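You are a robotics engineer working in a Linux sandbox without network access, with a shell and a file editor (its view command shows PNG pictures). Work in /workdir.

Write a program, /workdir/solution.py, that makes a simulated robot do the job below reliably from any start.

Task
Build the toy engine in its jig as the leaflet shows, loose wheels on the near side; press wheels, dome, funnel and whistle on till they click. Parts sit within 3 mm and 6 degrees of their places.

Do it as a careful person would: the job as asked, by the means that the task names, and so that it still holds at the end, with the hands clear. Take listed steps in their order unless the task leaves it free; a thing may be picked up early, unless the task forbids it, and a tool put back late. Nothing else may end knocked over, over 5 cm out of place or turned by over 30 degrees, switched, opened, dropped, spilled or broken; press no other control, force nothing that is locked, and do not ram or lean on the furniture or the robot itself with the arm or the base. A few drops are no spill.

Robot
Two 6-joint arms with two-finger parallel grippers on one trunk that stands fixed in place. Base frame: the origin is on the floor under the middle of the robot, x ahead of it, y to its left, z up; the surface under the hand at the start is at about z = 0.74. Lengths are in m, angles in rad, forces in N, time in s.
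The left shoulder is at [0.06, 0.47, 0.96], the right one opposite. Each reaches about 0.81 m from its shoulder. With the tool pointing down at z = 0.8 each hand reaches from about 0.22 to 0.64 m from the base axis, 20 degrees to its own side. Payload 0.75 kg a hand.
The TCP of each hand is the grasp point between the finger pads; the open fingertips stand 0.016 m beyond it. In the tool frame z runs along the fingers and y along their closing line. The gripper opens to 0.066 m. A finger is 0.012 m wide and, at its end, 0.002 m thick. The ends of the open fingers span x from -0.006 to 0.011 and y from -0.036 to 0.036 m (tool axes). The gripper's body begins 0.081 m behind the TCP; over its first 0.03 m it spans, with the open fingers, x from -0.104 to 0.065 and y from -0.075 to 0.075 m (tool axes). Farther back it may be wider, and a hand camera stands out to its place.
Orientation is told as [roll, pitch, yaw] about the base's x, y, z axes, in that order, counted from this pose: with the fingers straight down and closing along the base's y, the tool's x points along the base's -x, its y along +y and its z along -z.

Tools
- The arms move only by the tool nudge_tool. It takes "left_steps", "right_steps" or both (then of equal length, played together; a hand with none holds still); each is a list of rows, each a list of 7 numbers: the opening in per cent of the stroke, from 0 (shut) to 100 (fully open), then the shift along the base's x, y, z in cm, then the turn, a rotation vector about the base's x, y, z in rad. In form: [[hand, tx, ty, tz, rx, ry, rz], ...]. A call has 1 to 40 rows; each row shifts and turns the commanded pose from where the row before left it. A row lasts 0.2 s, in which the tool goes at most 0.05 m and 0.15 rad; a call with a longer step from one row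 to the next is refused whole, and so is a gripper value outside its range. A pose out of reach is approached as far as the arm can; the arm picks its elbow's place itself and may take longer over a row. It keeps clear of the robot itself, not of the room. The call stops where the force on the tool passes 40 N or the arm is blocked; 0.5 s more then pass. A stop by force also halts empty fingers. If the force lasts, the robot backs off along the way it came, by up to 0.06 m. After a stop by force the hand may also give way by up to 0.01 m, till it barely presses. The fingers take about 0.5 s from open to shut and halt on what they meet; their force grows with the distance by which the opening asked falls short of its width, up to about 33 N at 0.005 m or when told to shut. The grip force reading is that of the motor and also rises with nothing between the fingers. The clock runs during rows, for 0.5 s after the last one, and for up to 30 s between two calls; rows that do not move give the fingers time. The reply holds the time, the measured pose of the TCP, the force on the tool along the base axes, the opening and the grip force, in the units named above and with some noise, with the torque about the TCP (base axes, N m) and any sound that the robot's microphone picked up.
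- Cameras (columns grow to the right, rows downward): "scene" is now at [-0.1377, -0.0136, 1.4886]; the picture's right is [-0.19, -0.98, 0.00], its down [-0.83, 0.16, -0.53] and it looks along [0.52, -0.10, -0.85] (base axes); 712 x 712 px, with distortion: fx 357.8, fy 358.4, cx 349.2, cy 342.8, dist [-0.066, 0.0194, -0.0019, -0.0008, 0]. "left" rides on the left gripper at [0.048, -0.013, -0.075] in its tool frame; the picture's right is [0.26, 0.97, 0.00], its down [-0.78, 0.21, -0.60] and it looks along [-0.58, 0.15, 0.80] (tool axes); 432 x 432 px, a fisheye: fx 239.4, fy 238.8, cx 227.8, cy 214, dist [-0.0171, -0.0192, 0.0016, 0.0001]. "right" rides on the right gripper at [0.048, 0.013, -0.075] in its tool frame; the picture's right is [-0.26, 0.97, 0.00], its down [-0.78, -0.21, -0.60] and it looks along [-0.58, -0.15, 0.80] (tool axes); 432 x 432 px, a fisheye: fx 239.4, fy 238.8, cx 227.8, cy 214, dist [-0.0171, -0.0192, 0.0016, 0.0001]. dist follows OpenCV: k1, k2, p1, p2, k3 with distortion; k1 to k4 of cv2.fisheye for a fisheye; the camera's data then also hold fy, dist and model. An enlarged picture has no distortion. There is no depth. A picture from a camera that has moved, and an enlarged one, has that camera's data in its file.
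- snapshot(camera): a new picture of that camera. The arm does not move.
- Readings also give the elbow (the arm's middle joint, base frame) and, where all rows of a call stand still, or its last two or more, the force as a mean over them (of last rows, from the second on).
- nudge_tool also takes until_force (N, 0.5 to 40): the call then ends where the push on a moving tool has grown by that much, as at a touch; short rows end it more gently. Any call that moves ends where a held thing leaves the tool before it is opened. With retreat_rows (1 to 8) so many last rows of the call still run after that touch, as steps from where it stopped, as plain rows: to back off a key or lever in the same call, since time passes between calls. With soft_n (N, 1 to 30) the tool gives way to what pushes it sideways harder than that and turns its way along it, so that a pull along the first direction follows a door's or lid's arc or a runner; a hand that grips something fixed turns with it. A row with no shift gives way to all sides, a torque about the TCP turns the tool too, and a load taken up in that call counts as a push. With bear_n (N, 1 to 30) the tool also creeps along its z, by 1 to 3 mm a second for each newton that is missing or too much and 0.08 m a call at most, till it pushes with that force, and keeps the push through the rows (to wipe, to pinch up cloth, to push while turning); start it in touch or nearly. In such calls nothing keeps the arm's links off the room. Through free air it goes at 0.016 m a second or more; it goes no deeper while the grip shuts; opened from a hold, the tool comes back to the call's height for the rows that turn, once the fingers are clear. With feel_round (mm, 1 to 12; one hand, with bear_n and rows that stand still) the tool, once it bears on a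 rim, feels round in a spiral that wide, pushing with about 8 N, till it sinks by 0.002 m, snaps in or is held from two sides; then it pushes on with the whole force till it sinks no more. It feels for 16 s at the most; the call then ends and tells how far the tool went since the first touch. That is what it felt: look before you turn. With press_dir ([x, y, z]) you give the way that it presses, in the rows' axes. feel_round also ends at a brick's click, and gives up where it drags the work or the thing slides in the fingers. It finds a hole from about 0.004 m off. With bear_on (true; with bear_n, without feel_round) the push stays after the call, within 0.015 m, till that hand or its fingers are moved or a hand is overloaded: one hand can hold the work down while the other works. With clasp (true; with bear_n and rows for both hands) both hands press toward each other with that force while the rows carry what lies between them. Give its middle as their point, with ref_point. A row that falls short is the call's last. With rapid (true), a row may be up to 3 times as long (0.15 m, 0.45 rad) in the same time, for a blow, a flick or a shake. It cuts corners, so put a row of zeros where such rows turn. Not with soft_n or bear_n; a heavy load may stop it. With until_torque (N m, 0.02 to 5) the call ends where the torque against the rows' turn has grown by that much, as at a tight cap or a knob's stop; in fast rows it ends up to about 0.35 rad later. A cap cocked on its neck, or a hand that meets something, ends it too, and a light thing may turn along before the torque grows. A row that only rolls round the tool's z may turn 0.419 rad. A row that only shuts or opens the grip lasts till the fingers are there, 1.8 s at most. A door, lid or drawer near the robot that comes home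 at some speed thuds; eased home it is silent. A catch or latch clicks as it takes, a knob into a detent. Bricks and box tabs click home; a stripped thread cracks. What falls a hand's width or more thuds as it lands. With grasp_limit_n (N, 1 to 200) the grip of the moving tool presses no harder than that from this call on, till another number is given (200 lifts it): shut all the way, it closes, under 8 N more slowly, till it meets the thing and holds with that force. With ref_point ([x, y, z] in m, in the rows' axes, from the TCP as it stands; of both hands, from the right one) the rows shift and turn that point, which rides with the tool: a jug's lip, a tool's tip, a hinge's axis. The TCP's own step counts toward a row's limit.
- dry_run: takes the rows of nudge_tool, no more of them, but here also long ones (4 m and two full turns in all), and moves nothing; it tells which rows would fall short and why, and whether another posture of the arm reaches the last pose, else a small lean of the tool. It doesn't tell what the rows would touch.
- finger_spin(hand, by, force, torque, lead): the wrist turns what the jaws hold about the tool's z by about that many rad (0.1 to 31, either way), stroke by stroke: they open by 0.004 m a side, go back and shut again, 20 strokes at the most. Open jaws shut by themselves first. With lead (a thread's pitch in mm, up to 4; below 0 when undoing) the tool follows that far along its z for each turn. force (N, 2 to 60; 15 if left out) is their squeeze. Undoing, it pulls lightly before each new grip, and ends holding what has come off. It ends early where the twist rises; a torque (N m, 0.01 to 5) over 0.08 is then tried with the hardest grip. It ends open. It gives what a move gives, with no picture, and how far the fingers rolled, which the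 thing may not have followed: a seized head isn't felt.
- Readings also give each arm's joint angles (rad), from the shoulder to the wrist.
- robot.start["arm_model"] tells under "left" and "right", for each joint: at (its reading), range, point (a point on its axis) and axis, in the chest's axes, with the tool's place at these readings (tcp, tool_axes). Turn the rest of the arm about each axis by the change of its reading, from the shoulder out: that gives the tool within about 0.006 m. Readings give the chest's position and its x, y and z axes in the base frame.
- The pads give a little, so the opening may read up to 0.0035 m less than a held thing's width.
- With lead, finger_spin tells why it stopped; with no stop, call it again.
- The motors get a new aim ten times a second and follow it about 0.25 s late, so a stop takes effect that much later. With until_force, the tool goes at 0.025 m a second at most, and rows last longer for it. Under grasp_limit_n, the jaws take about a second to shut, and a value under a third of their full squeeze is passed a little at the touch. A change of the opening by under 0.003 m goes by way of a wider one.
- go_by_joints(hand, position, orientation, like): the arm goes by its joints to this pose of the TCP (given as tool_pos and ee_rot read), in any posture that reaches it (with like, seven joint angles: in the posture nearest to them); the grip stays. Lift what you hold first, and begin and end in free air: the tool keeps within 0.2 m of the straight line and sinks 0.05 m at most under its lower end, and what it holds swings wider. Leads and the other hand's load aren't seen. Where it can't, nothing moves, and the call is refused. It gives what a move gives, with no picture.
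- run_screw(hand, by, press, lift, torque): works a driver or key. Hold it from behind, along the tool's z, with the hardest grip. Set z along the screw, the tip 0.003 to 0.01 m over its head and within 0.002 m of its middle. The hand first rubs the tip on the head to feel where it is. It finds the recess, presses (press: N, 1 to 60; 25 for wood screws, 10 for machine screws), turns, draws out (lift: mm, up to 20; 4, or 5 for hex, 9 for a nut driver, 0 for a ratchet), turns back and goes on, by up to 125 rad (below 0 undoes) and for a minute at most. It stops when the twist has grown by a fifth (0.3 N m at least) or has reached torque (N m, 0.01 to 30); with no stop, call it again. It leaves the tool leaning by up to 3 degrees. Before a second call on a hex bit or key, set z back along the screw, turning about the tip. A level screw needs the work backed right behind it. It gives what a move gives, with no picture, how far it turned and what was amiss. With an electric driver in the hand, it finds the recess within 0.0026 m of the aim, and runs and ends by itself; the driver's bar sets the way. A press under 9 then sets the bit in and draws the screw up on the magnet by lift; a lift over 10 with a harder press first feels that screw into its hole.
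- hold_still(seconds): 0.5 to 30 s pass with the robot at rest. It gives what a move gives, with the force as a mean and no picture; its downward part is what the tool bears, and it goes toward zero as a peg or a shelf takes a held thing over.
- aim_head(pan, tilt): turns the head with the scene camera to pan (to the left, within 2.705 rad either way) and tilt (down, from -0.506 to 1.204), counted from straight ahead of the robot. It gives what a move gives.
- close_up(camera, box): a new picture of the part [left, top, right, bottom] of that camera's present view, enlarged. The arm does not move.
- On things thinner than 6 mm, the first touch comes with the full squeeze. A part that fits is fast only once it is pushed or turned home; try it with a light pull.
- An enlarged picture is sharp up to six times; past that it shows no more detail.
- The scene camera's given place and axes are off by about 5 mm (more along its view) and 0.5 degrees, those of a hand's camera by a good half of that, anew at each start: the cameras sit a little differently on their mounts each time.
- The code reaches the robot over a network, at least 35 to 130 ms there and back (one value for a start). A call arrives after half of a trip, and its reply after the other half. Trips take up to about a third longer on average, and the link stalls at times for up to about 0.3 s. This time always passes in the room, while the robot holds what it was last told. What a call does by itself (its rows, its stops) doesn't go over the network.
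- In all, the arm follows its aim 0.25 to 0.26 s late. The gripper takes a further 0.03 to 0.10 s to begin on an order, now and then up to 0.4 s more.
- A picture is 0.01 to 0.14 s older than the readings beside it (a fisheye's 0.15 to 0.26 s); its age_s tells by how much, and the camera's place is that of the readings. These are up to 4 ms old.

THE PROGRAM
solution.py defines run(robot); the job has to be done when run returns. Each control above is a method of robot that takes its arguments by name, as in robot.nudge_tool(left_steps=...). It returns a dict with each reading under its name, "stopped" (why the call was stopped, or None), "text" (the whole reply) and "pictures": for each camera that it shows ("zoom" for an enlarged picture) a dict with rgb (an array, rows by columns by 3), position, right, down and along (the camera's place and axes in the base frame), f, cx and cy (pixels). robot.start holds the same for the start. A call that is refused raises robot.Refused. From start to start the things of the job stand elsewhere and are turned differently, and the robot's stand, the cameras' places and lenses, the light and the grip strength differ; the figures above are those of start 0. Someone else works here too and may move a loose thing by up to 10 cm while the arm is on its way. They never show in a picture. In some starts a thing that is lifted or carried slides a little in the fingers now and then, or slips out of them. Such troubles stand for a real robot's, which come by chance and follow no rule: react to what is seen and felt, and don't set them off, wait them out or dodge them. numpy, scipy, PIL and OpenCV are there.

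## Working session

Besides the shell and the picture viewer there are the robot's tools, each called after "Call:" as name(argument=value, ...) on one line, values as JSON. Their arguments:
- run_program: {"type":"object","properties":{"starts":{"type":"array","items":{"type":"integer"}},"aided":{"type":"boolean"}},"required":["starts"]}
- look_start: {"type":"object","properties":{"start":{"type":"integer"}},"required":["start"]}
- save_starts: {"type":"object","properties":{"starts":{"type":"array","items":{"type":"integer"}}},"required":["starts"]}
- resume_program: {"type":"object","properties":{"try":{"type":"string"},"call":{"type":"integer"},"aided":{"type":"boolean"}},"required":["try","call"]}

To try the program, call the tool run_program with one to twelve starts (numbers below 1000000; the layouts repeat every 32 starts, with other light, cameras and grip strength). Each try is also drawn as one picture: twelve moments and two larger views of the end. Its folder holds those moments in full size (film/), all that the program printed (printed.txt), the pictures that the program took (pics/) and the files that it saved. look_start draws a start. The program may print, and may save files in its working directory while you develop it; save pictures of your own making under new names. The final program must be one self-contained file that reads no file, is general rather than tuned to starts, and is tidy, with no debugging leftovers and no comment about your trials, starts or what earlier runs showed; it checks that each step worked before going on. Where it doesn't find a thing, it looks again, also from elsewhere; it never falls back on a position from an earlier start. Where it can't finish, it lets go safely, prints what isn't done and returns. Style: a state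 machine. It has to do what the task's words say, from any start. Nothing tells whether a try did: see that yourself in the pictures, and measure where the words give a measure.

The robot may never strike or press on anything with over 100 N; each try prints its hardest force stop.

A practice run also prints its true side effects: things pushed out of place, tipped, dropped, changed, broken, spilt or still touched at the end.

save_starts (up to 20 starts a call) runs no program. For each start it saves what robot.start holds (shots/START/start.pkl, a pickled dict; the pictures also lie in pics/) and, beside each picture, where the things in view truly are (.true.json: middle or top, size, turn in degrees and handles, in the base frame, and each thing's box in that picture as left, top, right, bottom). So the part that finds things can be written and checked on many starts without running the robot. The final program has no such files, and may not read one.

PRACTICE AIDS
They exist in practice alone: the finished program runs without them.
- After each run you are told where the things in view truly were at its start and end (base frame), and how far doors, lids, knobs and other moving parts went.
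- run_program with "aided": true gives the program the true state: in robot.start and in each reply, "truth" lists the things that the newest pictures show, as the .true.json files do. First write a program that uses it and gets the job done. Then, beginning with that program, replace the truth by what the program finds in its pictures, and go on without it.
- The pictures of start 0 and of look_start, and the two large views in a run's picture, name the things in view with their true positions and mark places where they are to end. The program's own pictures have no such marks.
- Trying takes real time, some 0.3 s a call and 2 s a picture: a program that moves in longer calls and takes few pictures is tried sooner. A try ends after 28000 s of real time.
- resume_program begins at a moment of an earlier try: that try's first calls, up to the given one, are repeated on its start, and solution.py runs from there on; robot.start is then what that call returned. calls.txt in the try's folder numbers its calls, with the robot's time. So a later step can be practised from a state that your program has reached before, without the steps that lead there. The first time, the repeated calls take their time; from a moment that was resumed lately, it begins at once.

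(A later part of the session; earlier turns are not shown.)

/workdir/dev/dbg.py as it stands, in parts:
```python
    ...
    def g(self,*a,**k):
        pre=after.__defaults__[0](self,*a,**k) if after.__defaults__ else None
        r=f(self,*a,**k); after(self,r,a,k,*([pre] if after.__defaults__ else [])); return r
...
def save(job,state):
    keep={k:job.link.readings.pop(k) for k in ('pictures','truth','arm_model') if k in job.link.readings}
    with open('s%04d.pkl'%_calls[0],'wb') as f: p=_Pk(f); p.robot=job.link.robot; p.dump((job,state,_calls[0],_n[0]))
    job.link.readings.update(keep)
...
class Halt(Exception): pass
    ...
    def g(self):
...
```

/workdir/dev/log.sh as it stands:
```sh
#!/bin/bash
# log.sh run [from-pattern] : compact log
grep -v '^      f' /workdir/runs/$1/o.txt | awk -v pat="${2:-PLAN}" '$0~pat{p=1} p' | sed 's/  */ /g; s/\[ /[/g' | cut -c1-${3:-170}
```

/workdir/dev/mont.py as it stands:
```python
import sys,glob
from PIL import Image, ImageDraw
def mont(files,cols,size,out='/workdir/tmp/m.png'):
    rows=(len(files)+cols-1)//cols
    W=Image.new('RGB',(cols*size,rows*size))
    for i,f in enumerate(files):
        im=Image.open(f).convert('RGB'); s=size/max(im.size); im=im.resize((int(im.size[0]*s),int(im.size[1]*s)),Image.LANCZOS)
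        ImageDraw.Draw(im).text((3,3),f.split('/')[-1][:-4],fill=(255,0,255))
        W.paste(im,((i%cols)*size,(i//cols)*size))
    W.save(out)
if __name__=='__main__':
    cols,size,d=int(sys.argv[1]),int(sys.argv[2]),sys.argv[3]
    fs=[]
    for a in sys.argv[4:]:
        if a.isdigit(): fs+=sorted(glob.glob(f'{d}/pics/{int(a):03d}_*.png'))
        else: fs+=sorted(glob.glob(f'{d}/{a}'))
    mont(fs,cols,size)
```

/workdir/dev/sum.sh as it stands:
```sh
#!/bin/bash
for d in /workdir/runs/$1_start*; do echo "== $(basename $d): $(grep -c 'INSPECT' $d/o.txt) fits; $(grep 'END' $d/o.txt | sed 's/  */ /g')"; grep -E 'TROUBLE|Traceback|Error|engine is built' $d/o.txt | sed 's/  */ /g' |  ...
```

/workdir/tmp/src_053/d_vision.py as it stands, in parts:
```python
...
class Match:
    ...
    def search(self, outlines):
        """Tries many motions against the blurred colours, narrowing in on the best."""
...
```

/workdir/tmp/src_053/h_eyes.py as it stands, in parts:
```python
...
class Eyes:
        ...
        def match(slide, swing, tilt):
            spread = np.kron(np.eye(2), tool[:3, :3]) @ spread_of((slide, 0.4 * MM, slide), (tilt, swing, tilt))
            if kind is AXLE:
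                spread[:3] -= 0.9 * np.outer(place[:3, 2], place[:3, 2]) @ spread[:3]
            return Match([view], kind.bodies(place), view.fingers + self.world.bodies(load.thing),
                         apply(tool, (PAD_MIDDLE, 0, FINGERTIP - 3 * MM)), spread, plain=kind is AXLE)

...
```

```bash
cd /workdir; python3 dev/mont.py 2 700 runs/002_start0/pics 003_zoom.png 004_zoom.png; python3 - <<'E'
from PIL import Image
Image.open('/workdir/tmp/m.png').save('/workdir/tmp/m1.png')
E
for s in 9 12; do grep -E ' T |PINCH|snap' runs/053_start$s/o.txt | sed 's/  */ /g' | cut -c1-110 | grep -vE 'before flush|T set \[.* [89][0-9]\.[0-9]? ' | sed -n '14,48p'; done
```

```text
 773 PINCH (12, 9) the wheel at +0 mm True [(1, 773, 90), (-27, 773, 90)]
 786 T set [47.7 47.2 47.7 47.2] [(1, 773, 90), (-28, 773, 90)]
 792 T [0. 0. 0.] [37.3 52.2 37.3 52.2] [(-1, 773, 90), (-31, 772, 90)]
 794 T after flush [(-1, 773, 90), (-31, 772, 90)]
 812 T set [ 23. 58.3 -38.9 36.2] [(-1, 773, 90), (-31, 772, 90)]
 815 T set [ 22.6 55.4 -39.4 33.5] [(-1, 773, 90), (-30, 772, 90)]
 816 T [-2. -0. -2.] [ 21.4 54.7 -40.9 32.9] [(-1, 773, 90), (-30, 772, 90)]
 817 T [-4. -0. -5.] [ 20.9 54.6 -41.4 32.9] [(-1, 773, 90), (-30, 772, 90)]
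 819 T [-5. -0. -8.] [ 20.9 54.6 -41.5 32.9] [(-1, 773, 90), (-30, 772, 90)]
 820 T [ -5. -0. -12.] [ 20.8 54.4 -41.5 32.8] [(-1, 773, 90), (-30, 773, 90)]
 822 T gap 61.3 [ 20.7 54.8 -37.1 34.6] [(-1, 773, 90), (-30, 772, 91)]
 824 T [0. 0. 0.] [ 20.8 56. -35.8 36.1] [(0, 773, 90), (-28, 772, 90)]
 826 T gap 65.4 [ 24. 57.7 -37.6 35.8] [(1, 773, 90), (-28, 772, 90)]
 827 PINCH (12, 9) the wheel at -52 mm False [(1, 773, 90), (-28, 772, 90)]
 839 T set [48. 47.1 48. 47.1] [(1, 773, 90), (-28, 772, 90)]
 846 T [0. 0. 0.] [37.6 50.9 37.6 50.9] [(-1, 773, 90), (-30, 772, 90)]
 848 T after flush [(-1, 773, 90), (-30, 772, 90)]
 865 T set [ 24.4 57.6 -37.7 35.7] [(-1, 773, 90), (-30, 772, 90)]
 868 T set [ 24. 55.3 -38. 33.3] [(-1, 773, 90), (-29, 772, 90)]
 870 T [-2. -0. -2.] [ 23.6 54.6 -38.6 32.7] [(-1, 773, 90), (-30, 772, 90)]
 871 T [-4. -0. -5.] [ 23.2 54.3 -39. 32.5] [(-1, 773, 90), (-30, 772, 90)]
 872 T [-5. -0. -8.] [ 23.2 54.2 -38.9 32.2] [(-1, 773, 90), (-30, 772, 90)]
 873 T [ -5. -0. -18.] [ 23.3 53.9 -38.8 31.8] [(-1, 773, 90), (-30, 773, 90)]
 875 #645 nudge_tool heard: snap
 875 T gap 62.5 [ 23.2 54.1 -35.7 33. ] [(-1, 773, 90), (-28, 773, 90)]
 876 T [0. 0. 0.] [ 21.7 55.2 -34.7 35. ] [(0, 773, 90), (-27, 773, 90)]
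 878 T gap 65.7 [ 25.6 56.8 -36.2 34.6] [(0, 773, 90), (-27, 773, 90)]
 879 PINCH (18, 14) the wheel at -52 mm True [(0, 773, 90), (-27, 773, 90)]
 890 T set [47.4 48. 47.4 48. ] [(1, 773, 90), (-29, 772, 90)]
 898 T [0. 0. 0.] [33.6 49.5 33.6 49.5] [(-1, 773, 91), (-31, 772, 91)]
 900 T after flush [(-1, 773, 90), (-31, 772, 90)]
 913 T set [ 22.4 57.9 -39.8 35.7] [(-1, 773, 90), (-31, 772, 90)]
 915 T set [ 22.5 55.1 -39.8 33. ] [(-1, 773, 90), (-31, 772, 90)]
 916 T [-2. 0. -2.] [ 22.2 54.5 -40.1 32.5] [(-1, 773, 90), (-31, 773, 90)]
 917 T [-4. 0. -5.] [ 21.9 54.2 -40.5 32.3] [(-1, 773, 90), (-31, 772, 90)]
 825 T set [51.3 46.3 51.3 46.3] [(-11, 773, 90), (-40, 772, 90)]
 833 T [0. 0. 0.] [37.5 48.3 37.5 48.3] [(-13, 775, 96), (-42, 771, 96)]
 835 T after flush [(-11, 773, 90), (-41, 772, 90)]
 866 T set [ 24.4 58.9 -37.8 36.6] [(-11, 773, 90), (-41, 772, 90)]
 871 T set [ 24.3 55.1 -38. 32.8] [(-11, 773, 90), (-41, 773, 90)]
 873 T [-2. -0. -2.] [ 24.7 54.9 -37.6 32.5] [(-11, 773, 88), (-41, 774, 88)]
 874 T [-4. -0. -5.] [ 25.8 54.8 -36.4 32.1] [(-11, 774, 87), (-41, 775, 87)]
 875 T [-5. -1. -8.] [ 26.9 54.4 -35.1 31.6] [(-11, 775, 84), (-39, 777, 84)]
 876 T [ -6. -2. -18.] [ 28.1 53.7 -33.8 30.4] [(-10, 775, 82), (-38, 779, 88)]
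 883 T gap 65.0 [ 29.2 53.2 -31.5 30.1] [(-9, 775, 82), (-37, 779, 90)]
 884 T [0. 0. 0.] [ 25.4 54.8 -31.8 33.2] [(-6, 773, 90), (-36, 773, 90)]
 886 T gap 66.1 [ 30.1 56.8 -31.5 33.1] [(-6, 773, 90), (-36, 773, 90)]
 887 PINCH (18, 14) the wheel at +0 mm False [(-6, 773, 90), (-36, 773, 90)]
 916 T set [51.5 45. 51.5 45. ] [(-6, 773, 90), (-36, 773, 90)]
 926 T [0. 0. 0.] [37.8 51.9 37.8 51.9] [(-12, 773, 90), (-43, 773, 90)]
 928 T after flush [(-12, 773, 90), (-43, 773, 90)]
 962 T set [ 23.4 57.2 -38.5 35.3] [(-12, 773, 90), (-42, 773, 90)]
 963 T set [ 22.9 55.7 -39.3 34. ] [(-12, 773, 90), (-42, 773, 90)]
 965 T [-2. -0. -2.] [ 22.7 55.3 -39.6 33.7] [(-12, 773, 90), (-42, 773, 90)]
 966 T [-4. -0. -5.] [ 23.1 54.5 -39.2 32.9] [(-12, 773, 89), (-42, 773, 89)]
 967 T [-5. -1. -8.] [ 23.8 54.2 -38.4 32.3] [(-12, 774, 87), (-42, 774, 88)]
 968 T [ -6. -2. -22.] [ 24.7 53.8 -37.4 31.7] [(-12, 774, 86), (-42, 775, 86)]
 970 #662 nudge_tool heard: snap
 970 T gap 62.2 [ 24.5 53.8 -34. 32.6] [(-12, 773, 88), (-39, 774, 88)]
 971 T [0. 0. 0.] [ 21.9 55.2 -34. 35.2] [(-11, 773, 90), (-39, 773, 90)]
 973 T gap 65.9 [ 26.5 58. -35.4 35.7] [(-10, 773, 90), (-38, 773, 90)]
 974 PINCH (22, 16) the wheel at +0 mm True [(-10, 773, 90), (-38, 773, 90)]
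 997 T set [48.4 45.6 48.4 45.6] [(-11, 773, 90), (-40, 772, 90)]
1005 T [0. 0. 0.] [36.4 54.6 36.4 54.6] [(-12, 773, 90), (-40, 772, 90)]
1007 T after flush [(-12, 773, 90), (-40, 772, 90)]
1025 T set [ 23.7 57. -38.7 35.1] [(-12, 773, 90), (-40, 772, 90)]
1030 T set [ 24.3 55.3 -38. 33.1] [(-11, 773, 90), (-40, 772, 90)]
1031 T [-2. 0. -2.] [ 22.6 55.4 -39.6 33.3] [(-12, 773, 90), (-40, 772, 90)]
1032 T [-4. 0. -5.] [ 20.3 54.8 -42. 32.8] [(-12, 773, 90), (-40, 772, 90)]
1033 T [-5. 0. -8.] [ 19.8 54.9 -42.4 32.7] [(-12, 773, 90), (-41, 772, 90)]
```

View /workdir/tmp/m1.png

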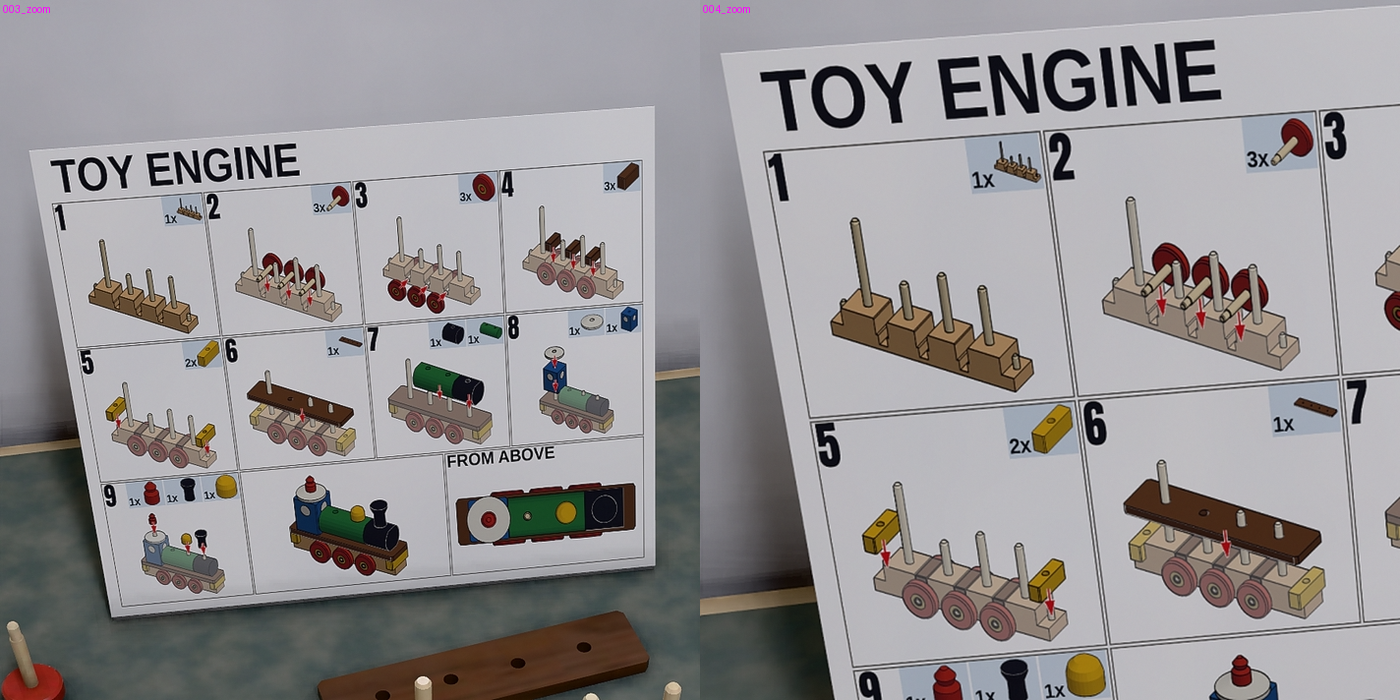

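```bash
cd /workdir; cat > dev/pinch.py <<'E'
import re,sys,glob
rows=[]
for d in sorted(sum((glob.glob(f'/workdir/runs/{a}_start*') for a in sys.argv[1:]),[])):
    T=[]
    for l in open(d+'/o.txt'):
        if re.match(r'\s*\d+ T ',l) and 'flush' not in l:
            tips=re.findall(r'\[([-\d. ]+)\]',l)[-1].split(); T.append((l.split()[2],[float(x) for x in tips],re.findall(r'\((-?\d+), (\d+), (\d+)\)',l),l))
        if 'PINCH' in l:
            sets=[t for t in T if t[0]=='set'][-1]; k=T.index(sets); g=[t for t in T[k:] if t[0]=='gap'][0]; b=T[T.index(g)-1]
            m=re.search(r'PINCH (\(.*?\)) the wheel at (\S+) mm (\w+)',l)
            rows.append((m[3],m[1],b[1][0],'%s %-8s %4s %-5s set %.1f borne %.1f z %.1f tilt %s | gap %s far %.1f near %.1f z %.1f tilt %s'%(d[-10:].replace('start','').lstrip('s/'),m[1],m[2],m[3],sets[1][0],b[1][0],b[1][1],b[2][0][2],g[3].split()[3],g[1][0],g[1][2],g[1][3],[x[2] for x in g[2]]))); T=[]
for r in sorted(rows): print(r[3].replace("'",''))
E
python3 dev/pinch.py 053 050 | sed 's/, /,/g'
```

```text
53_12 (12,9)   +52 False set 23.9 borne 17.1 z 50.0 tilt 90 | gap 61.0 far 16.8 near -40.0 z 28.1 tilt [91,91]
53_12 (12,9)    +0 False set 22.3 borne 18.3 z 49.2 tilt 90 | gap 60.5 far 18.2 near -39.2 z 30.6 tilt [90,90]
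053_6 (12,9)   -52 False set 21.4 borne 18.4 z 49.2 tilt 92 | gap 60.9 far 18.3 near -39.1 z 29.1 tilt [92,93]
050_0 (12,9)   -52 False set 23.4 borne 20.1 z 54.8 tilt 90 | gap 61.4 far 19.7 near -38.3 z 34.5 tilt [90,90]
50_43 (12,9)   +52 False set 21.8 borne 20.4 z 54.4 tilt 90 | gap 60.5 far 19.7 near -37.4 z 34.5 tilt [89,89]
050_0 (12,9)   +52 False set 21.3 borne 20.7 z 54.0 tilt 90 | gap 61.2 far 20.6 near -36.7 z 32.9 tilt [90,90]
50_37 (12,9)   +52 False set 22.8 borne 20.7 z 54.8 tilt 90 | gap 61.6 far 20.6 near -37.5 z 34.9 tilt [90,90]
050_7 (12,9)   -52 False set 21.2 borne 20.8 z 53.8 tilt 88 | gap 61.1 far 19.6 near -38.0 z 31.6 tilt [91,92]
053_9 (12,9)   -52 False set 22.6 borne 20.8 z 54.4 tilt 90 | gap 61.3 far 20.7 near -37.1 z 34.6 tilt [90,91]
53_12 (12,9)   -52 False set 24.3 borne 20.9 z 54.8 tilt 88 | gap 61.9 far 21.7 near -36.4 z 29.7 tilt [90,90]
053_9 (12,9)   +52 False set 22.5 borne 21.0 z 54.0 tilt 90 | gap 61.3 far 20.4 near -37.2 z 33.1 tilt [90,90]
53_10 (12,9)    +0 False set 22.0 borne 21.6 z 54.1 tilt 89 | gap 61.8 far 21.3 near -36.9 z 33.3 tilt [90,90]
050_6 (12,9)   -52 False set 23.2 borne 22.0 z 53.5 tilt 90 | gap 61.4 far 21.4 near -36.4 z 32.9 tilt [90,90]
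53_10 (12,9)   +52 False set 22.7 borne 22.3 z 53.6 tilt 88 | gap 61.0 far 20.8 near -36.2 z 31.8 tilt [89,89]
50_10 (12,9)    +0 False set 23.6 borne 22.5 z 54.1 tilt 90 | gap 61.8 far 21.6 near -36.1 z 32.5 tilt [90,90]
053_5 (12,9)   +52 False set 23.0 borne 22.6 z 53.9 tilt 89 | gap 62.0 far 22.0 near -36.1 z 32.6 tilt [90,90]
053_6 (12,9)   +52 False set 23.2 borne 22.6 z 54.0 tilt 88 | gap 61.5 far 21.0 near -36.5 z 33.0 tilt [90,90]
50_12 (12,9)   +52 False set 24.1 borne 22.7 z 54.9 tilt 90 | gap 62.0 far 22.6 near -35.8 z 34.5 tilt [90,89]
050_6 (12,9)   +52 False set 24.0 borne 24.2 z 54.5 tilt 88 | gap 61.8 far 21.6 near -36.2 z 32.6 tilt [90,90]
53_14 (12,9)   +52 False set 21.6 borne 26.3 z 52.8 tilt 83 | gap 64.7 far 26.0 near -34.1 z 28.8 tilt [83,89]
053_3 (12,9)   +52 False set 24.2 borne 27.8 z 51.4 tilt 81 | gap 64.7 far 28.3 near -32.9 z 30.9 tilt [81,90]
50_15 (12,9)    +0 False set 24.0 borne 28.4 z 53.6 tilt 79 | gap 64.9 far 29.1 near -31.8 z 31.1 tilt [78,89]
50_37 (12,9)   -52 False set 23.8 borne 29.3 z 53.4 tilt 82 | gap 65.8 far 29.9 near -32.0 z 31.2 tilt [81,89]
53_14 (18,14)  +52 False set 20.8 borne 18.2 z 52.5 tilt 90 | gap 61.0 far 18.1 near -39.3 z 31.9 tilt [90,98]
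053_6 (18,14)  -52 False set 23.3 borne 21.1 z 53.7 tilt 89 | gap 61.6 far 20.8 near -37.1 z 32.8 tilt [89,90]
050_0 (18,14)  -52 False set 23.5 borne 22.2 z 54.2 tilt 90 | gap 61.8 far 21.5 near -36.8 z 33.9 tilt [90,90]
50_43 (18,14)  +52 False set 24.0 borne 22.2 z 53.9 tilt 89 | gap 60.8 far 20.8 near -36.8 z 34.3 tilt [88,88]
53_12 (18,14)   +0 False set 24.3 borne 28.1 z 53.7 tilt 82 | gap 65.0 far 29.2 near -31.5 z 30.1 tilt [82,90]
053_5 (12,9)    +0 True  set 21.2 borne 21.5 z 54.4 tilt 88 | gap 62.2 far 21.8 near -36.5 z 32.6 tilt [88,88]
50_43 (12,9)    +0 True  set 23.1 borne 21.7 z 54.8 tilt 88 | gap 61.7 far 21.5 near -36.2 z 33.1 tilt [89,89]
053_2 (12,9)   +52 True  set 22.5 borne 22.2 z 54.6 tilt 90 | gap 61.3 far 21.8 near -35.7 z 33.5 tilt [90,90]
053_9 (12,9)    +0 True  set 21.7 borne 22.2 z 54.1 tilt 90 | gap 61.4 far 21.9 near -35.8 z 33.1 tilt [90,90]
50_43 (12,9)   -52 True  set 23.8 borne 22.3 z 54.3 tilt 89 | gap 63.0 far 22.4 near -36.5 z 31.9 tilt [89,89]
050_7 (12,9)    +0 True  set 24.1 borne 22.6 z 54.2 tilt 90 | gap 63.6 far 22.7 near -36.7 z 31.7 tilt [90,90]
50_10 (12,9)   -52 True  set 24.3 borne 23.4 z 54.1 tilt 90 | gap 63.3 far 23.3 near -36.2 z 32.2 tilt [90,90]
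53_14 (12,9)    +0 True  set 23.4 borne 23.4 z 54.0 tilt 89 | gap 62.5 far 22.9 near -35.9 z 32.9 tilt [90,90]
053_3 (12,9)   -52 True  set 22.8 borne 23.7 z 54.4 tilt 88 | gap 61.8 far 22.7 near -35.6 z 33.9 tilt [90,90]
53_14 (12,9)   -52 True  set 23.8 borne 23.7 z 53.6 tilt 88 | gap 62.0 far 22.9 near -35.3 z 32.4 tilt [90,90]
50_10 (12,9)   +52 True  set 23.1 borne 23.8 z 53.6 tilt 89 | gap 61.8 far 22.9 near -35.3 z 32.9 tilt [90,90]
50_12 (12,9)   -52 True  set 21.9 borne 24.0 z 54.2 tilt 88 | gap 62.3 far 23.6 near -35.0 z 33.2 tilt [88,88]
050_7 (12,9)   +52 True  set 23.8 borne 24.6 z 54.1 tilt 89 | gap 63.6 far 24.2 near -35.7 z 32.8 tilt [90,90]
053_2 (12,9)   -52 True  set 24.3 borne 24.7 z 54.1 tilt 87 | gap 62.8 far 24.6 near -34.5 z 32.7 tilt [87,87]
050_0 (12,9)    +0 True  set 24.2 borne 24.8 z 54.2 tilt 89 | gap 64.0 far 24.6 near -35.4 z 31.6 tilt [90,90]
50_37 (12,9)    +0 True  set 24.3 borne 25.3 z 54.8 tilt 87 | gap 63.8 far 23.6 near -36.0 z 32.3 tilt [89,89]
053_2 (12,9)    +0 True  set 23.6 borne 25.5 z 54.1 tilt 87 | gap 64.0 far 24.7 near -35.0 z 31.2 tilt [88,88]
053_3 (12,9)    +0 True  set 24.2 borne 25.6 z 53.7 tilt 86 | gap 61.9 far 23.8 near -34.7 z 33.5 tilt [89,89]
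50_15 (12,9)   +52 True  set 23.3 borne 25.6 z 54.0 tilt 84 | gap 63.6 far 24.8 near -34.7 z 31.9 tilt [85,85]
53_10 (12,9)   -52 True  set 24.0 borne 25.7 z 53.8 tilt 87 | gap 64.5 far 25.4 near -34.9 z 30.9 tilt [88,88]
50_15 (12,9)   -52 True  set 22.6 borne 25.8 z 54.2 tilt 85 | gap 63.8 far 25.1 near -34.4 z 31.5 tilt [86,86]
50_12 (12,9)    +0 True  set 24.9 borne 26.2 z 53.7 tilt 88 | gap 64.8 far 25.9 near -34.6 z 30.8 tilt [88,88]
053_5 (12,9)   -52 True  set 23.3 borne 26.5 z 54.4 tilt 85 | gap 64.8 far 26.2 near -34.0 z 30.6 tilt [86,86]
50_15 (12,9)    +0 True  set 22.7 borne 27.5 z 53.8 tilt 83 | gap 65.5 far 26.9 near -34.2 z 30.2 tilt [84,96]
053_5 (18,14)  +52 True  set 23.2 borne 21.8 z 54.1 tilt 90 | gap 61.6 far 21.7 near -36.1 z 32.9 tilt [90,90]
050_7 (18,14)  -52 True  set 21.3 borne 22.4 z 54.4 tilt 88 | gap 62.1 far 22.1 near -35.9 z 32.2 tilt [88,88]
50_37 (18,14)  -52 True  set 23.1 borne 22.5 z 54.5 tilt 90 | gap 61.1 far 22.4 near -35.0 z 33.6 tilt [90,90]
53_12 (18,14)  -52 True  set 21.5 borne 22.8 z 54.4 tilt 86 | gap 61.7 far 23.0 near -34.4 z 32.0 tilt [86,86]
050_6 (18,14)  -52 True  set 23.7 borne 23.3 z 53.2 tilt 90 | gap 62.5 far 23.0 near -35.4 z 31.0 tilt [90,90]
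053_9 (18,14)  -52 True  set 24.0 borne 23.3 z 53.9 tilt 90 | gap 62.5 far 23.2 near -35.7 z 33.0 tilt [90,90]
053_6 (18,14)  +52 True  set 23.1 borne 23.8 z 53.7 tilt 88 | gap 62.5 far 23.2 near -35.2 z 32.4 tilt [89,89]
50_37 (18,14)  +52 True  set 24.0 borne 24.0 z 54.2 tilt 88 | gap 62.7 far 23.3 near -35.8 z 33.4 tilt [90,90]
53_10 (18,14)  +52 True  set 24.2 borne 24.2 z 53.4 tilt 88 | gap 61.9 far 22.4 near -35.6 z 32.0 tilt [90,90]
53_10 (18,14)   +0 True  set 23.5 borne 24.3 z 53.6 tilt 88 | gap 62.7 far 23.7 near -35.3 z 32.6 tilt [90,90]
050_6 (18,14)  +52 True  set 24.0 borne 24.6 z 54.0 tilt 88 | gap 63.0 far 23.3 near -35.6 z 31.9 tilt [90,90]
50_12 (18,14)  +52 True  set 24.1 borne 25.1 z 53.8 tilt 88 | gap 61.8 far 22.1 near -35.2 z 31.0 tilt [90,90]
053_9 (18,14)  +52 True  set 24.2 borne 25.3 z 53.6 tilt 89 | gap 64.4 far 24.5 near -35.3 z 29.9 tilt [89,89]
50_10 (18,14)   +0 True  set 23.5 borne 25.7 z 53.6 tilt 87 | gap 64.0 far 24.8 near -34.9 z 30.6 tilt [88,88]
050_0 (18,14)  +52 True  set 22.8 borne 25.9 z 53.4 tilt 86 | gap 64.7 far 26.0 near -34.3 z 29.9 tilt [87,87]
053_6 (18,14)   +0 True  set 22.5 borne 26.0 z 54.2 tilt 85 | gap 63.1 far 25.7 near -33.8 z 32.9 tilt [86,86]
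53_12 (18,14)  +52 True  set 25.0 borne 26.4 z 53.8 tilt 88 | gap 63.7 far 25.5 near -34.0 z 31.1 tilt [89,89]
050_6 (18,14)   +0 True  set 24.9 borne 26.6 z 54.1 tilt 84 | gap 63.5 far 25.3 near -34.2 z 32.1 tilt [86,86]
053_3 (18,14)  +52 True  set 28.3 borne 30.2 z 51.9 tilt 85 | gap 63.8 far 28.4 near -31.5 z 30.6 tilt [85,89]
50_43 (22,16)  +52 True  set 24.1 borne 23.8 z 53.6 tilt 88 | gap 61.8 far 22.8 near -35.5 z 33.0 tilt [90,90]
53_12 (22,16)   +0 True  set 22.9 borne 24.7 z 53.8 tilt 86 | gap 62.2 far 24.5 near -34.0 z 32.6 tilt [88,88]
050_0 (22,16)  -52 True  set 23.3 borne 25.8 z 53.7 tilt 87 | gap 63.7 far 25.2 near -34.8 z 32.1 tilt [87,87]
053_6 (22,16)  -52 True  set 23.4 borne 26.6 z 53.1 tilt 84 | gap 63.9 far 25.7 near -33.9 z 30.5 tilt [86,86]
```

```bash
cd /workdir; awk '$1>=458 && $1<=540' runs/053_start5/o.txt | grep -E 'AX #|PLAN' | cut -c1-140; echo; dev/log.sh 053_start2 'PLAN.*beam at -110' 150 | grep -vE 'engine|search.*\[\]' | head -120
```

```text
 458 AX #340 31/1/86 31/0/90 29/1/87 ['fit', 'thread']
 459 AX #341 30/1/87 31/0/90 29/1/87 ['fit', 'thread']
 461 AX #345 31/1/87 31/0/90 29/1/86 ['fit', 'thread']
 462 AX #346 30/0/90 31/0/90 29/1/86 ['fit', 'thread']
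 463 AX #347 30/0/89 31/0/90 29/1/86 ['thread', 'let_go', 'bear']
 465 AX #348 31/0/90 32/0/90 - ['thread', 'let_go', 'set_gap']
 468 PLAN s351 [the wheel at -52 mm] footplate at [334.  84.] left lean 12>12 w 58.0 cost 1.4+0.6 to [404. 512.] 1s
 507 PLAN s379 [the wheel at -52 mm] wheel at [417. 294.] left lean 36>55 w 44.0 cost 0.6+2.6 FIT 0s

1084 PLAN s815 [the buffer beam at -110 mm] buffer beam at [513. 130.] left lean 24>24 w 58.0 cost 0.7+1.6 FIT 0s
1084 PICK call 815 real 950
1096 locate buffer beam v151 0.80/62 True [-0.9 0.1 -0.7 0. 0. -9.2]
1098 locate buffer beam v152 0.88/78 True [0.3 -0.1 -0.3 -0. 0. -0.2]
1102 settle n 4 [0.7 0.3 1.1 -3.1 -4.1 -2.6]
1106 settle n 5 [0.8 0.3 0.4 -1.5 -14.1 -0.6]
1108 gap 0.0 -> 56.9
1110 FIT call 835 real 963
1118 held v153 0.66 0.66 0.65 n 86 True [0. 0. 0. 0. 0. 0.] gap 56.9
1120 held v154 0.67 0.67 0.67 n 86 True [0. 0. 0. 0. 0. 0.] gap 56.9
1122 adv True n 2 end 22.5 miss [0.4 -0.4 -21.4 -4.7 -4. -2.6] lag [0.3 -1. 1. ]
1122 settle n 0 [0.4 -0.4 0.6 -4.7 -4. -2.6]
1126 adv True n 4 end 15.0 miss [0.6 -0.1 -14.6 0.2 0.9 4.1] lag [-0.3 -0. 0.5]
1128 settle n 3 [-0. -0.1 3.4 -1.2 1.6 4.6]
1130 adv False n 3 end 10.0 miss [-0.7 0.7 -13.1 5.7 1.7 4.4] lag [0.4 -0.9 4. ]
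1133 adv True n 2 end 0.0 miss [-0.2 0.6 -1.3 3.2 -0.3 -3. ] lag [0.4 -0.8 -0.4]
1135 held v155 0.67 0.67 0.66 n 86 True [0. 0. 0. 0. 0. 0.] gap 56.9
1137 adv True n 2 end 22.5 miss [0.7 1.1 -21.6 2.1 6. 2.1] lag [-0.1 -0.7 2.5]
1140 settle n 3 [0.8 -0.3 4. -1.8 -3.5 -2.1]
1142 adv True n 3 end 15.0 miss [0.1 -0.1 -14.3 1. 3.9 -5. ] lag [-0.3 0. 1.1]
1143 settle n 2 [0.3 -0.2 0.6 -1. -0.3 4.4]
1146 adv False n 4 end 10.0 miss [-0.7 0.6 -13.6 6.4 -4.5 -9.5] lag [0.4 -0.7 5.4]
1152 adv True n 5 end 0.0 miss [0. 0.2 0.1 1.8 -1.7 -2.7] lag [0. -0.3 0.2]
1154 held v156 0.65 0.65 0.66 n 87 True [0. 0. 0. 0. 0. 0.] gap 56.9
1155 adv True n 1 end 22.5 miss [1.7 -0.9 -20.7 -7.3 -4.4 0.1] lag [-2. 1.8 -1.1]
1156 settle n 1 [-0.3 0.2 0.6 0.6 2.6 1.4]
1160 adv True n 5 end 15.0 miss [1.2 -0.4 -14.3 0.8 -1. 1.5] lag [-1.7 0.1 0.9]
1162 settle n 3 [0.5 -1.5 1.8 -9. -1.3 6.1]
1165 adv False n 3 end 10.0 miss [-1.1 0.2 -14.5 3.5 -0.6 -3.1] lag [0.4 -0.4 4.6]
1168 adv True n 2 end 0.0 miss [-0.7 0.5 -1.8 2.9 1. -0.2] lag [-0.1 0.3 1.2]
1170 held v157 0.68 0.67 0.67 n 86 True [0. 0. 0. 0. 0. 0.] gap 56.9
1172 settle n 3 [0.1 1.4 -0.3 0.6 -3.7 -7.2]
1176 adv True n 5 end 15.0 miss [0.5 1.1 -14.9 1.7 5.2 0.9] lag [-0. -0.6 1.1]
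1179 settle n 3 [-0.6 -1. 2.7 -4.3 -6.2 -5.6]
1180 adv False n 2 end 10.0 miss [-2.8 1. -14.3 6.2 5.9 -1.3] lag [2. -1.2 3.6]
1185 adv True n 4 end 0.0 miss [0.7 -1.2 -0.3 -7.9 -5.6 -2.4] lag [-0.6 1.3 -2.8]
1187 held v158 0.66 0.66 0.65 n 85 True [0. 0. 0. 0. 0. 0.] gap 56.9
1189 adv True n 2 end 22.5 miss [0.3 1.2 -20.4 7. 0.7 -7.9] lag [0.1 -1.3 2.7]
1190 settle n 2 [0.3 -0.1 1.5 0.2 1.1 -2.4]
1194 adv True n 5 end 15.0 miss [0.4 0.4 -15.2 1.4 -0.9 0.2] lag [-0.6 -2.2 3.3]
1194 settle n 0 [0.4 0.4 1.8 1.4 -0.9 0.2]
1197 adv False n 3 end 10.0 miss [-0.9 1.9 -14.3 9.9 2.5 -2.7] lag [0.8 -1.9 8.4]
1199 adv True n 1 end 0.0 miss [0.5 -0.1 -1.9 1.2 -0.3 4. ] lag [-0.6 -1.6 2.6]
1201 held v159 0.68 0.68 0.67 n 86 True [0. 0. 0. 0. 0. 0.] gap 56.9
1202 adv True n 1 end 22.5 miss [-1.6 0.1 -22.9 -5.1 -1.3 1.8] lag [1.7 -0.1 0.9]
1205 settle n 3 [0.1 2.3 -0.4 2.2 -5.6 1.2]
1208 adv True n 4 end 15.0 miss [-0.1 0.9 -15.2 -0.8 -2.7 -2. ] lag [0.7 -0.4 -0.2]
1210 settle n 3 [-0.5 1.4 1.1 -0.4 -0.4 3.6]
1214 adv False n 4 end 10.0 miss [-0.6 0.7 -14.1 1.3 -5.4 -0.8] lag [0.3 -0.9 5.8]
1217 adv True n 2 end 0.0 miss [0.8 -0.7 -0.2 -1.9 -2.6 2.2] lag [-0.1 0.6 -1.8]
1217 TROUBLE the buffer beam at -110 mm does not go in
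1217 RECOVER call 959 real 1061
1229 held v160 0.77 0.77 0.77 n 86 True [0. 0. 0. 0. 0. 0.] gap 56.9
1233 adv False n 4 end -1.5 miss [0.5 -0.4 -1.1 1.1 -3.3 -2. ] lag [-0.9 0.2 4.2]
1236 gap 66.0 -> 66.0
1238 locate buffer beam v161 0.27/75 False [0. 0. 0. 0. 0. 0.]
1238 TROUBLE the buffer beam does not lie as it was set down
1238 RECOVER call 975 real 1077
1238 SURVEY call 975 real 1077
1244 review: unsecured []
1244 survey missing [] fallen []
1244 PLAN s985 [the buffer beam at -110 mm] buffer beam at [331. 327.] left lean 24>24 w 58.0 cost 0.3+1.6 FIT 0s
1244 PICK call 985 real 1090
1254 locate buffer beam v170 0.35/62 False [0. 0. 0. 0. 0. 0.]
1254 TROUBLE the buffer beam is not where it was
1254 RECOVER call 990 real 1099
1254 SURVEY call 990 real 1099
1260 review: unsecured []
1260 survey missing [] fallen []
1260 PLAN s1000 [the buffer beam at -110 mm] buffer beam at [332. 326.] left lean 24>24 w 58.0 cost 0.3+1.6 FIT 0s
1260 PICK call 1000 real 1116
1271 locate buffer beam v179 0.34/61 False [0. 0. 0. 0. 0. 0.]
1271 TROUBLE the buffer beam is not where it was
1271 HALT
1271 END calls 1005 views 179 real 1122 cpu 94
```

```bash
cd /workdir; grep -B3 -A1 'TROUBLE the buffer' runs/053_start6/o.txt | cut -c1-140; python3 dev/mont.py 3 520 runs 053_start2/v151.jpg 053_start2/v154.jpg 053_start2/v160.jpg 053_start2/v161.jpg 053_start2/v170.jpg 053_start2/v179.jpg
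```

```text
 231 PICK call 114 real 305
 249   locate buffer beam v28 0.02/55 False [0. 0. 0. 0. 0. 0.]
 249   search v28 []
 249 TROUBLE the buffer beam is not where it was
 249 RECOVER call 119 real 317
--
 303   adv False n 12 end -12.0 miss [-0.8  1.2 -2.5  3.7 -3.8 -3.8] lag [ 1.1 -1.1  4.7]
 306   gap 35.4 -> 36.2
 308   locate buffer beam v40 0.33/60 False [0. 0. 0. 0. 0. 0.]
 308 TROUBLE the buffer beam does not lie as it was set down
 308 RECOVER call 164 real 380
```

View /workdir/tmp/m.png

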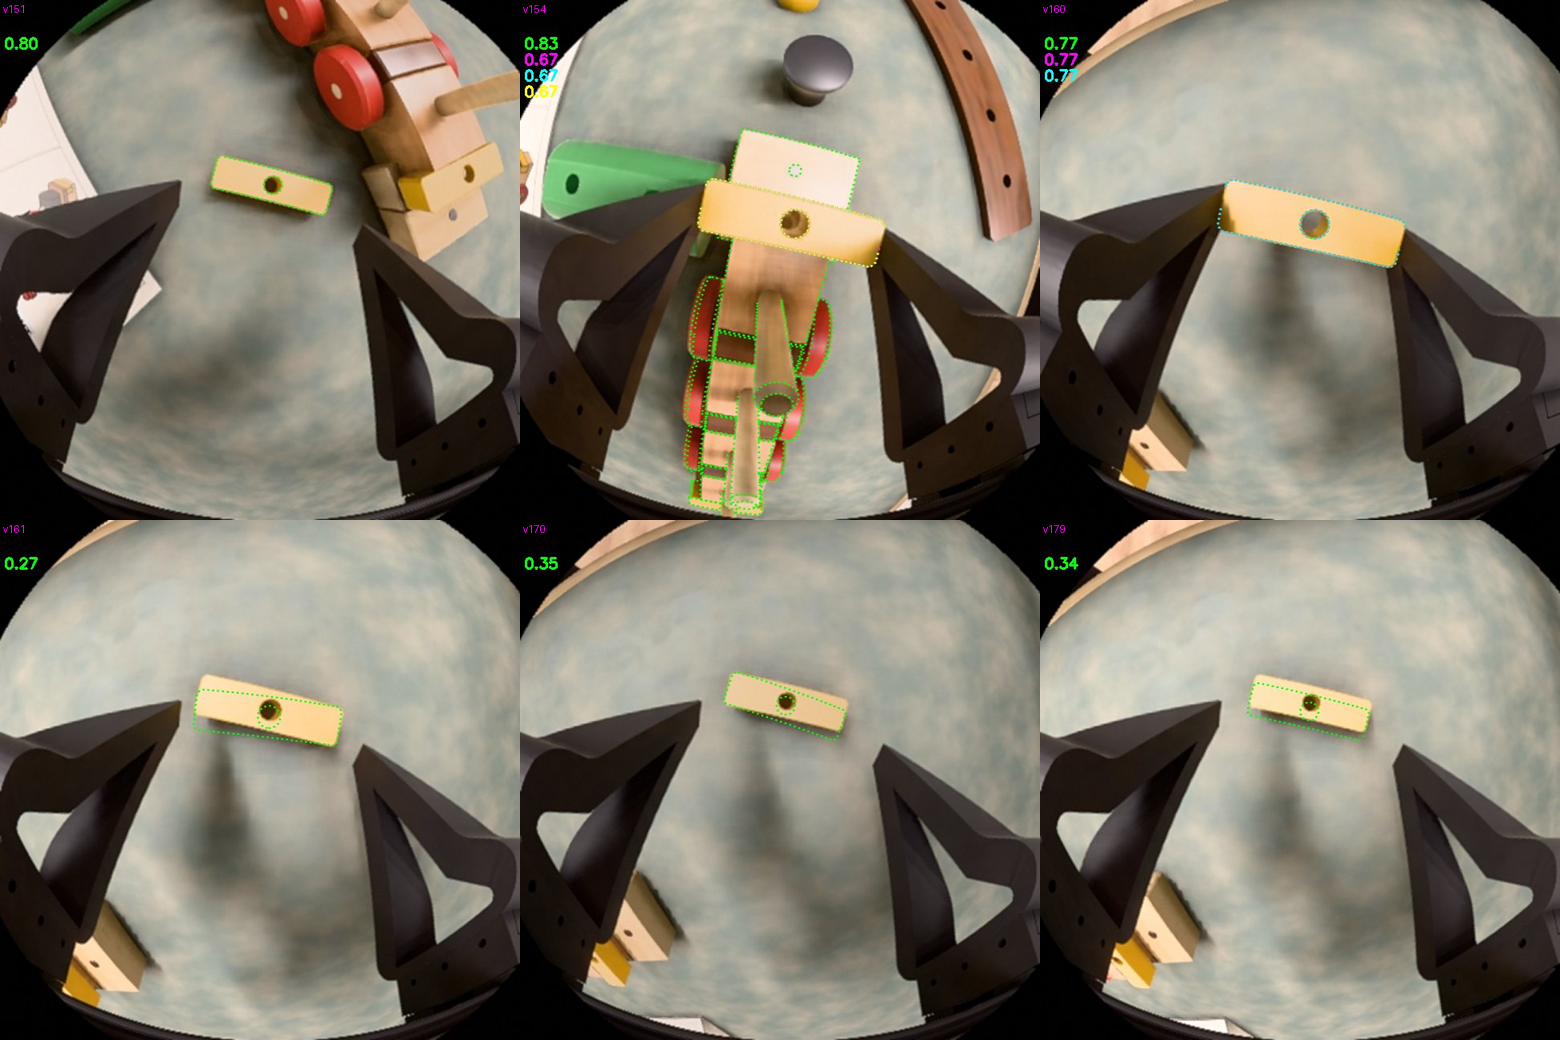

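```bash
cd /workdir; cat dev/st.py; ls runs/053_start2/pics | sed -n '1,8p'; ls runs/053_start2/pics | wc -l; ls runs/053_start2 | grep -v -E '^v|^s' ; cat runs/053_start2/pics/$(ls runs/053_start2/pics | grep json | sed -n 20p) | head -30; python3 dev/mont.py 3 520 runs 053_start6/v028.jpg 053_start6/v039.jpg 053_start6/v040.jpg
```

```text
"""loads a saved job state offline: exec this, then job=state('045_start4',391)"""
exec(open('/workdir/dev/lib.py').read())
def mm(v): return np.round(np.asarray(v)*1e3,1)
def state(run,call):
    refs={('kind',k.name):k for k in {s.kind for s in STEPS}}; refs.update({('step',i):s for i,s in enumerate(STEPS)})
    f=min(glob.glob(f'/workdir/runs/{run}/s0*.pkl')+glob.glob(f'/workdir/runs/{run}/s1*.pkl'),key=lambda f:abs(int(f[-8:-4])-call))
    u=type('U',(pickle.Unpickler,),dict(persistent_load=lambda s,k: None if k=='robot' else globals()[k[1]] if k[0]=='class' else refs[tuple(k)]))(open(f,'rb'))
    return u.load()[0]
000_left.json
000_left.png
000_right.json
000_right.png
000_scene.json
000_scene.png
004_scene.json
004_scene.png
364
calls.txt
film
film.png
o.txt
pics
printed.txt
world.pkl
{"position": [0.2943, 0.0971, 0.9466], "right": [0.8027, 0.5956, -0.0298], "down": [0.4907, -0.6314, 0.6004], "along": [0.3389, -0.4965, -0.7991], "f": 239.4, "cx": 227.8, "cy": 214.0, "fy": 238.8, "dist": [-0.0171, -0.0192, 0.0016, 0.0001], "model": "fisheye", "age_s": 0.234}
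```

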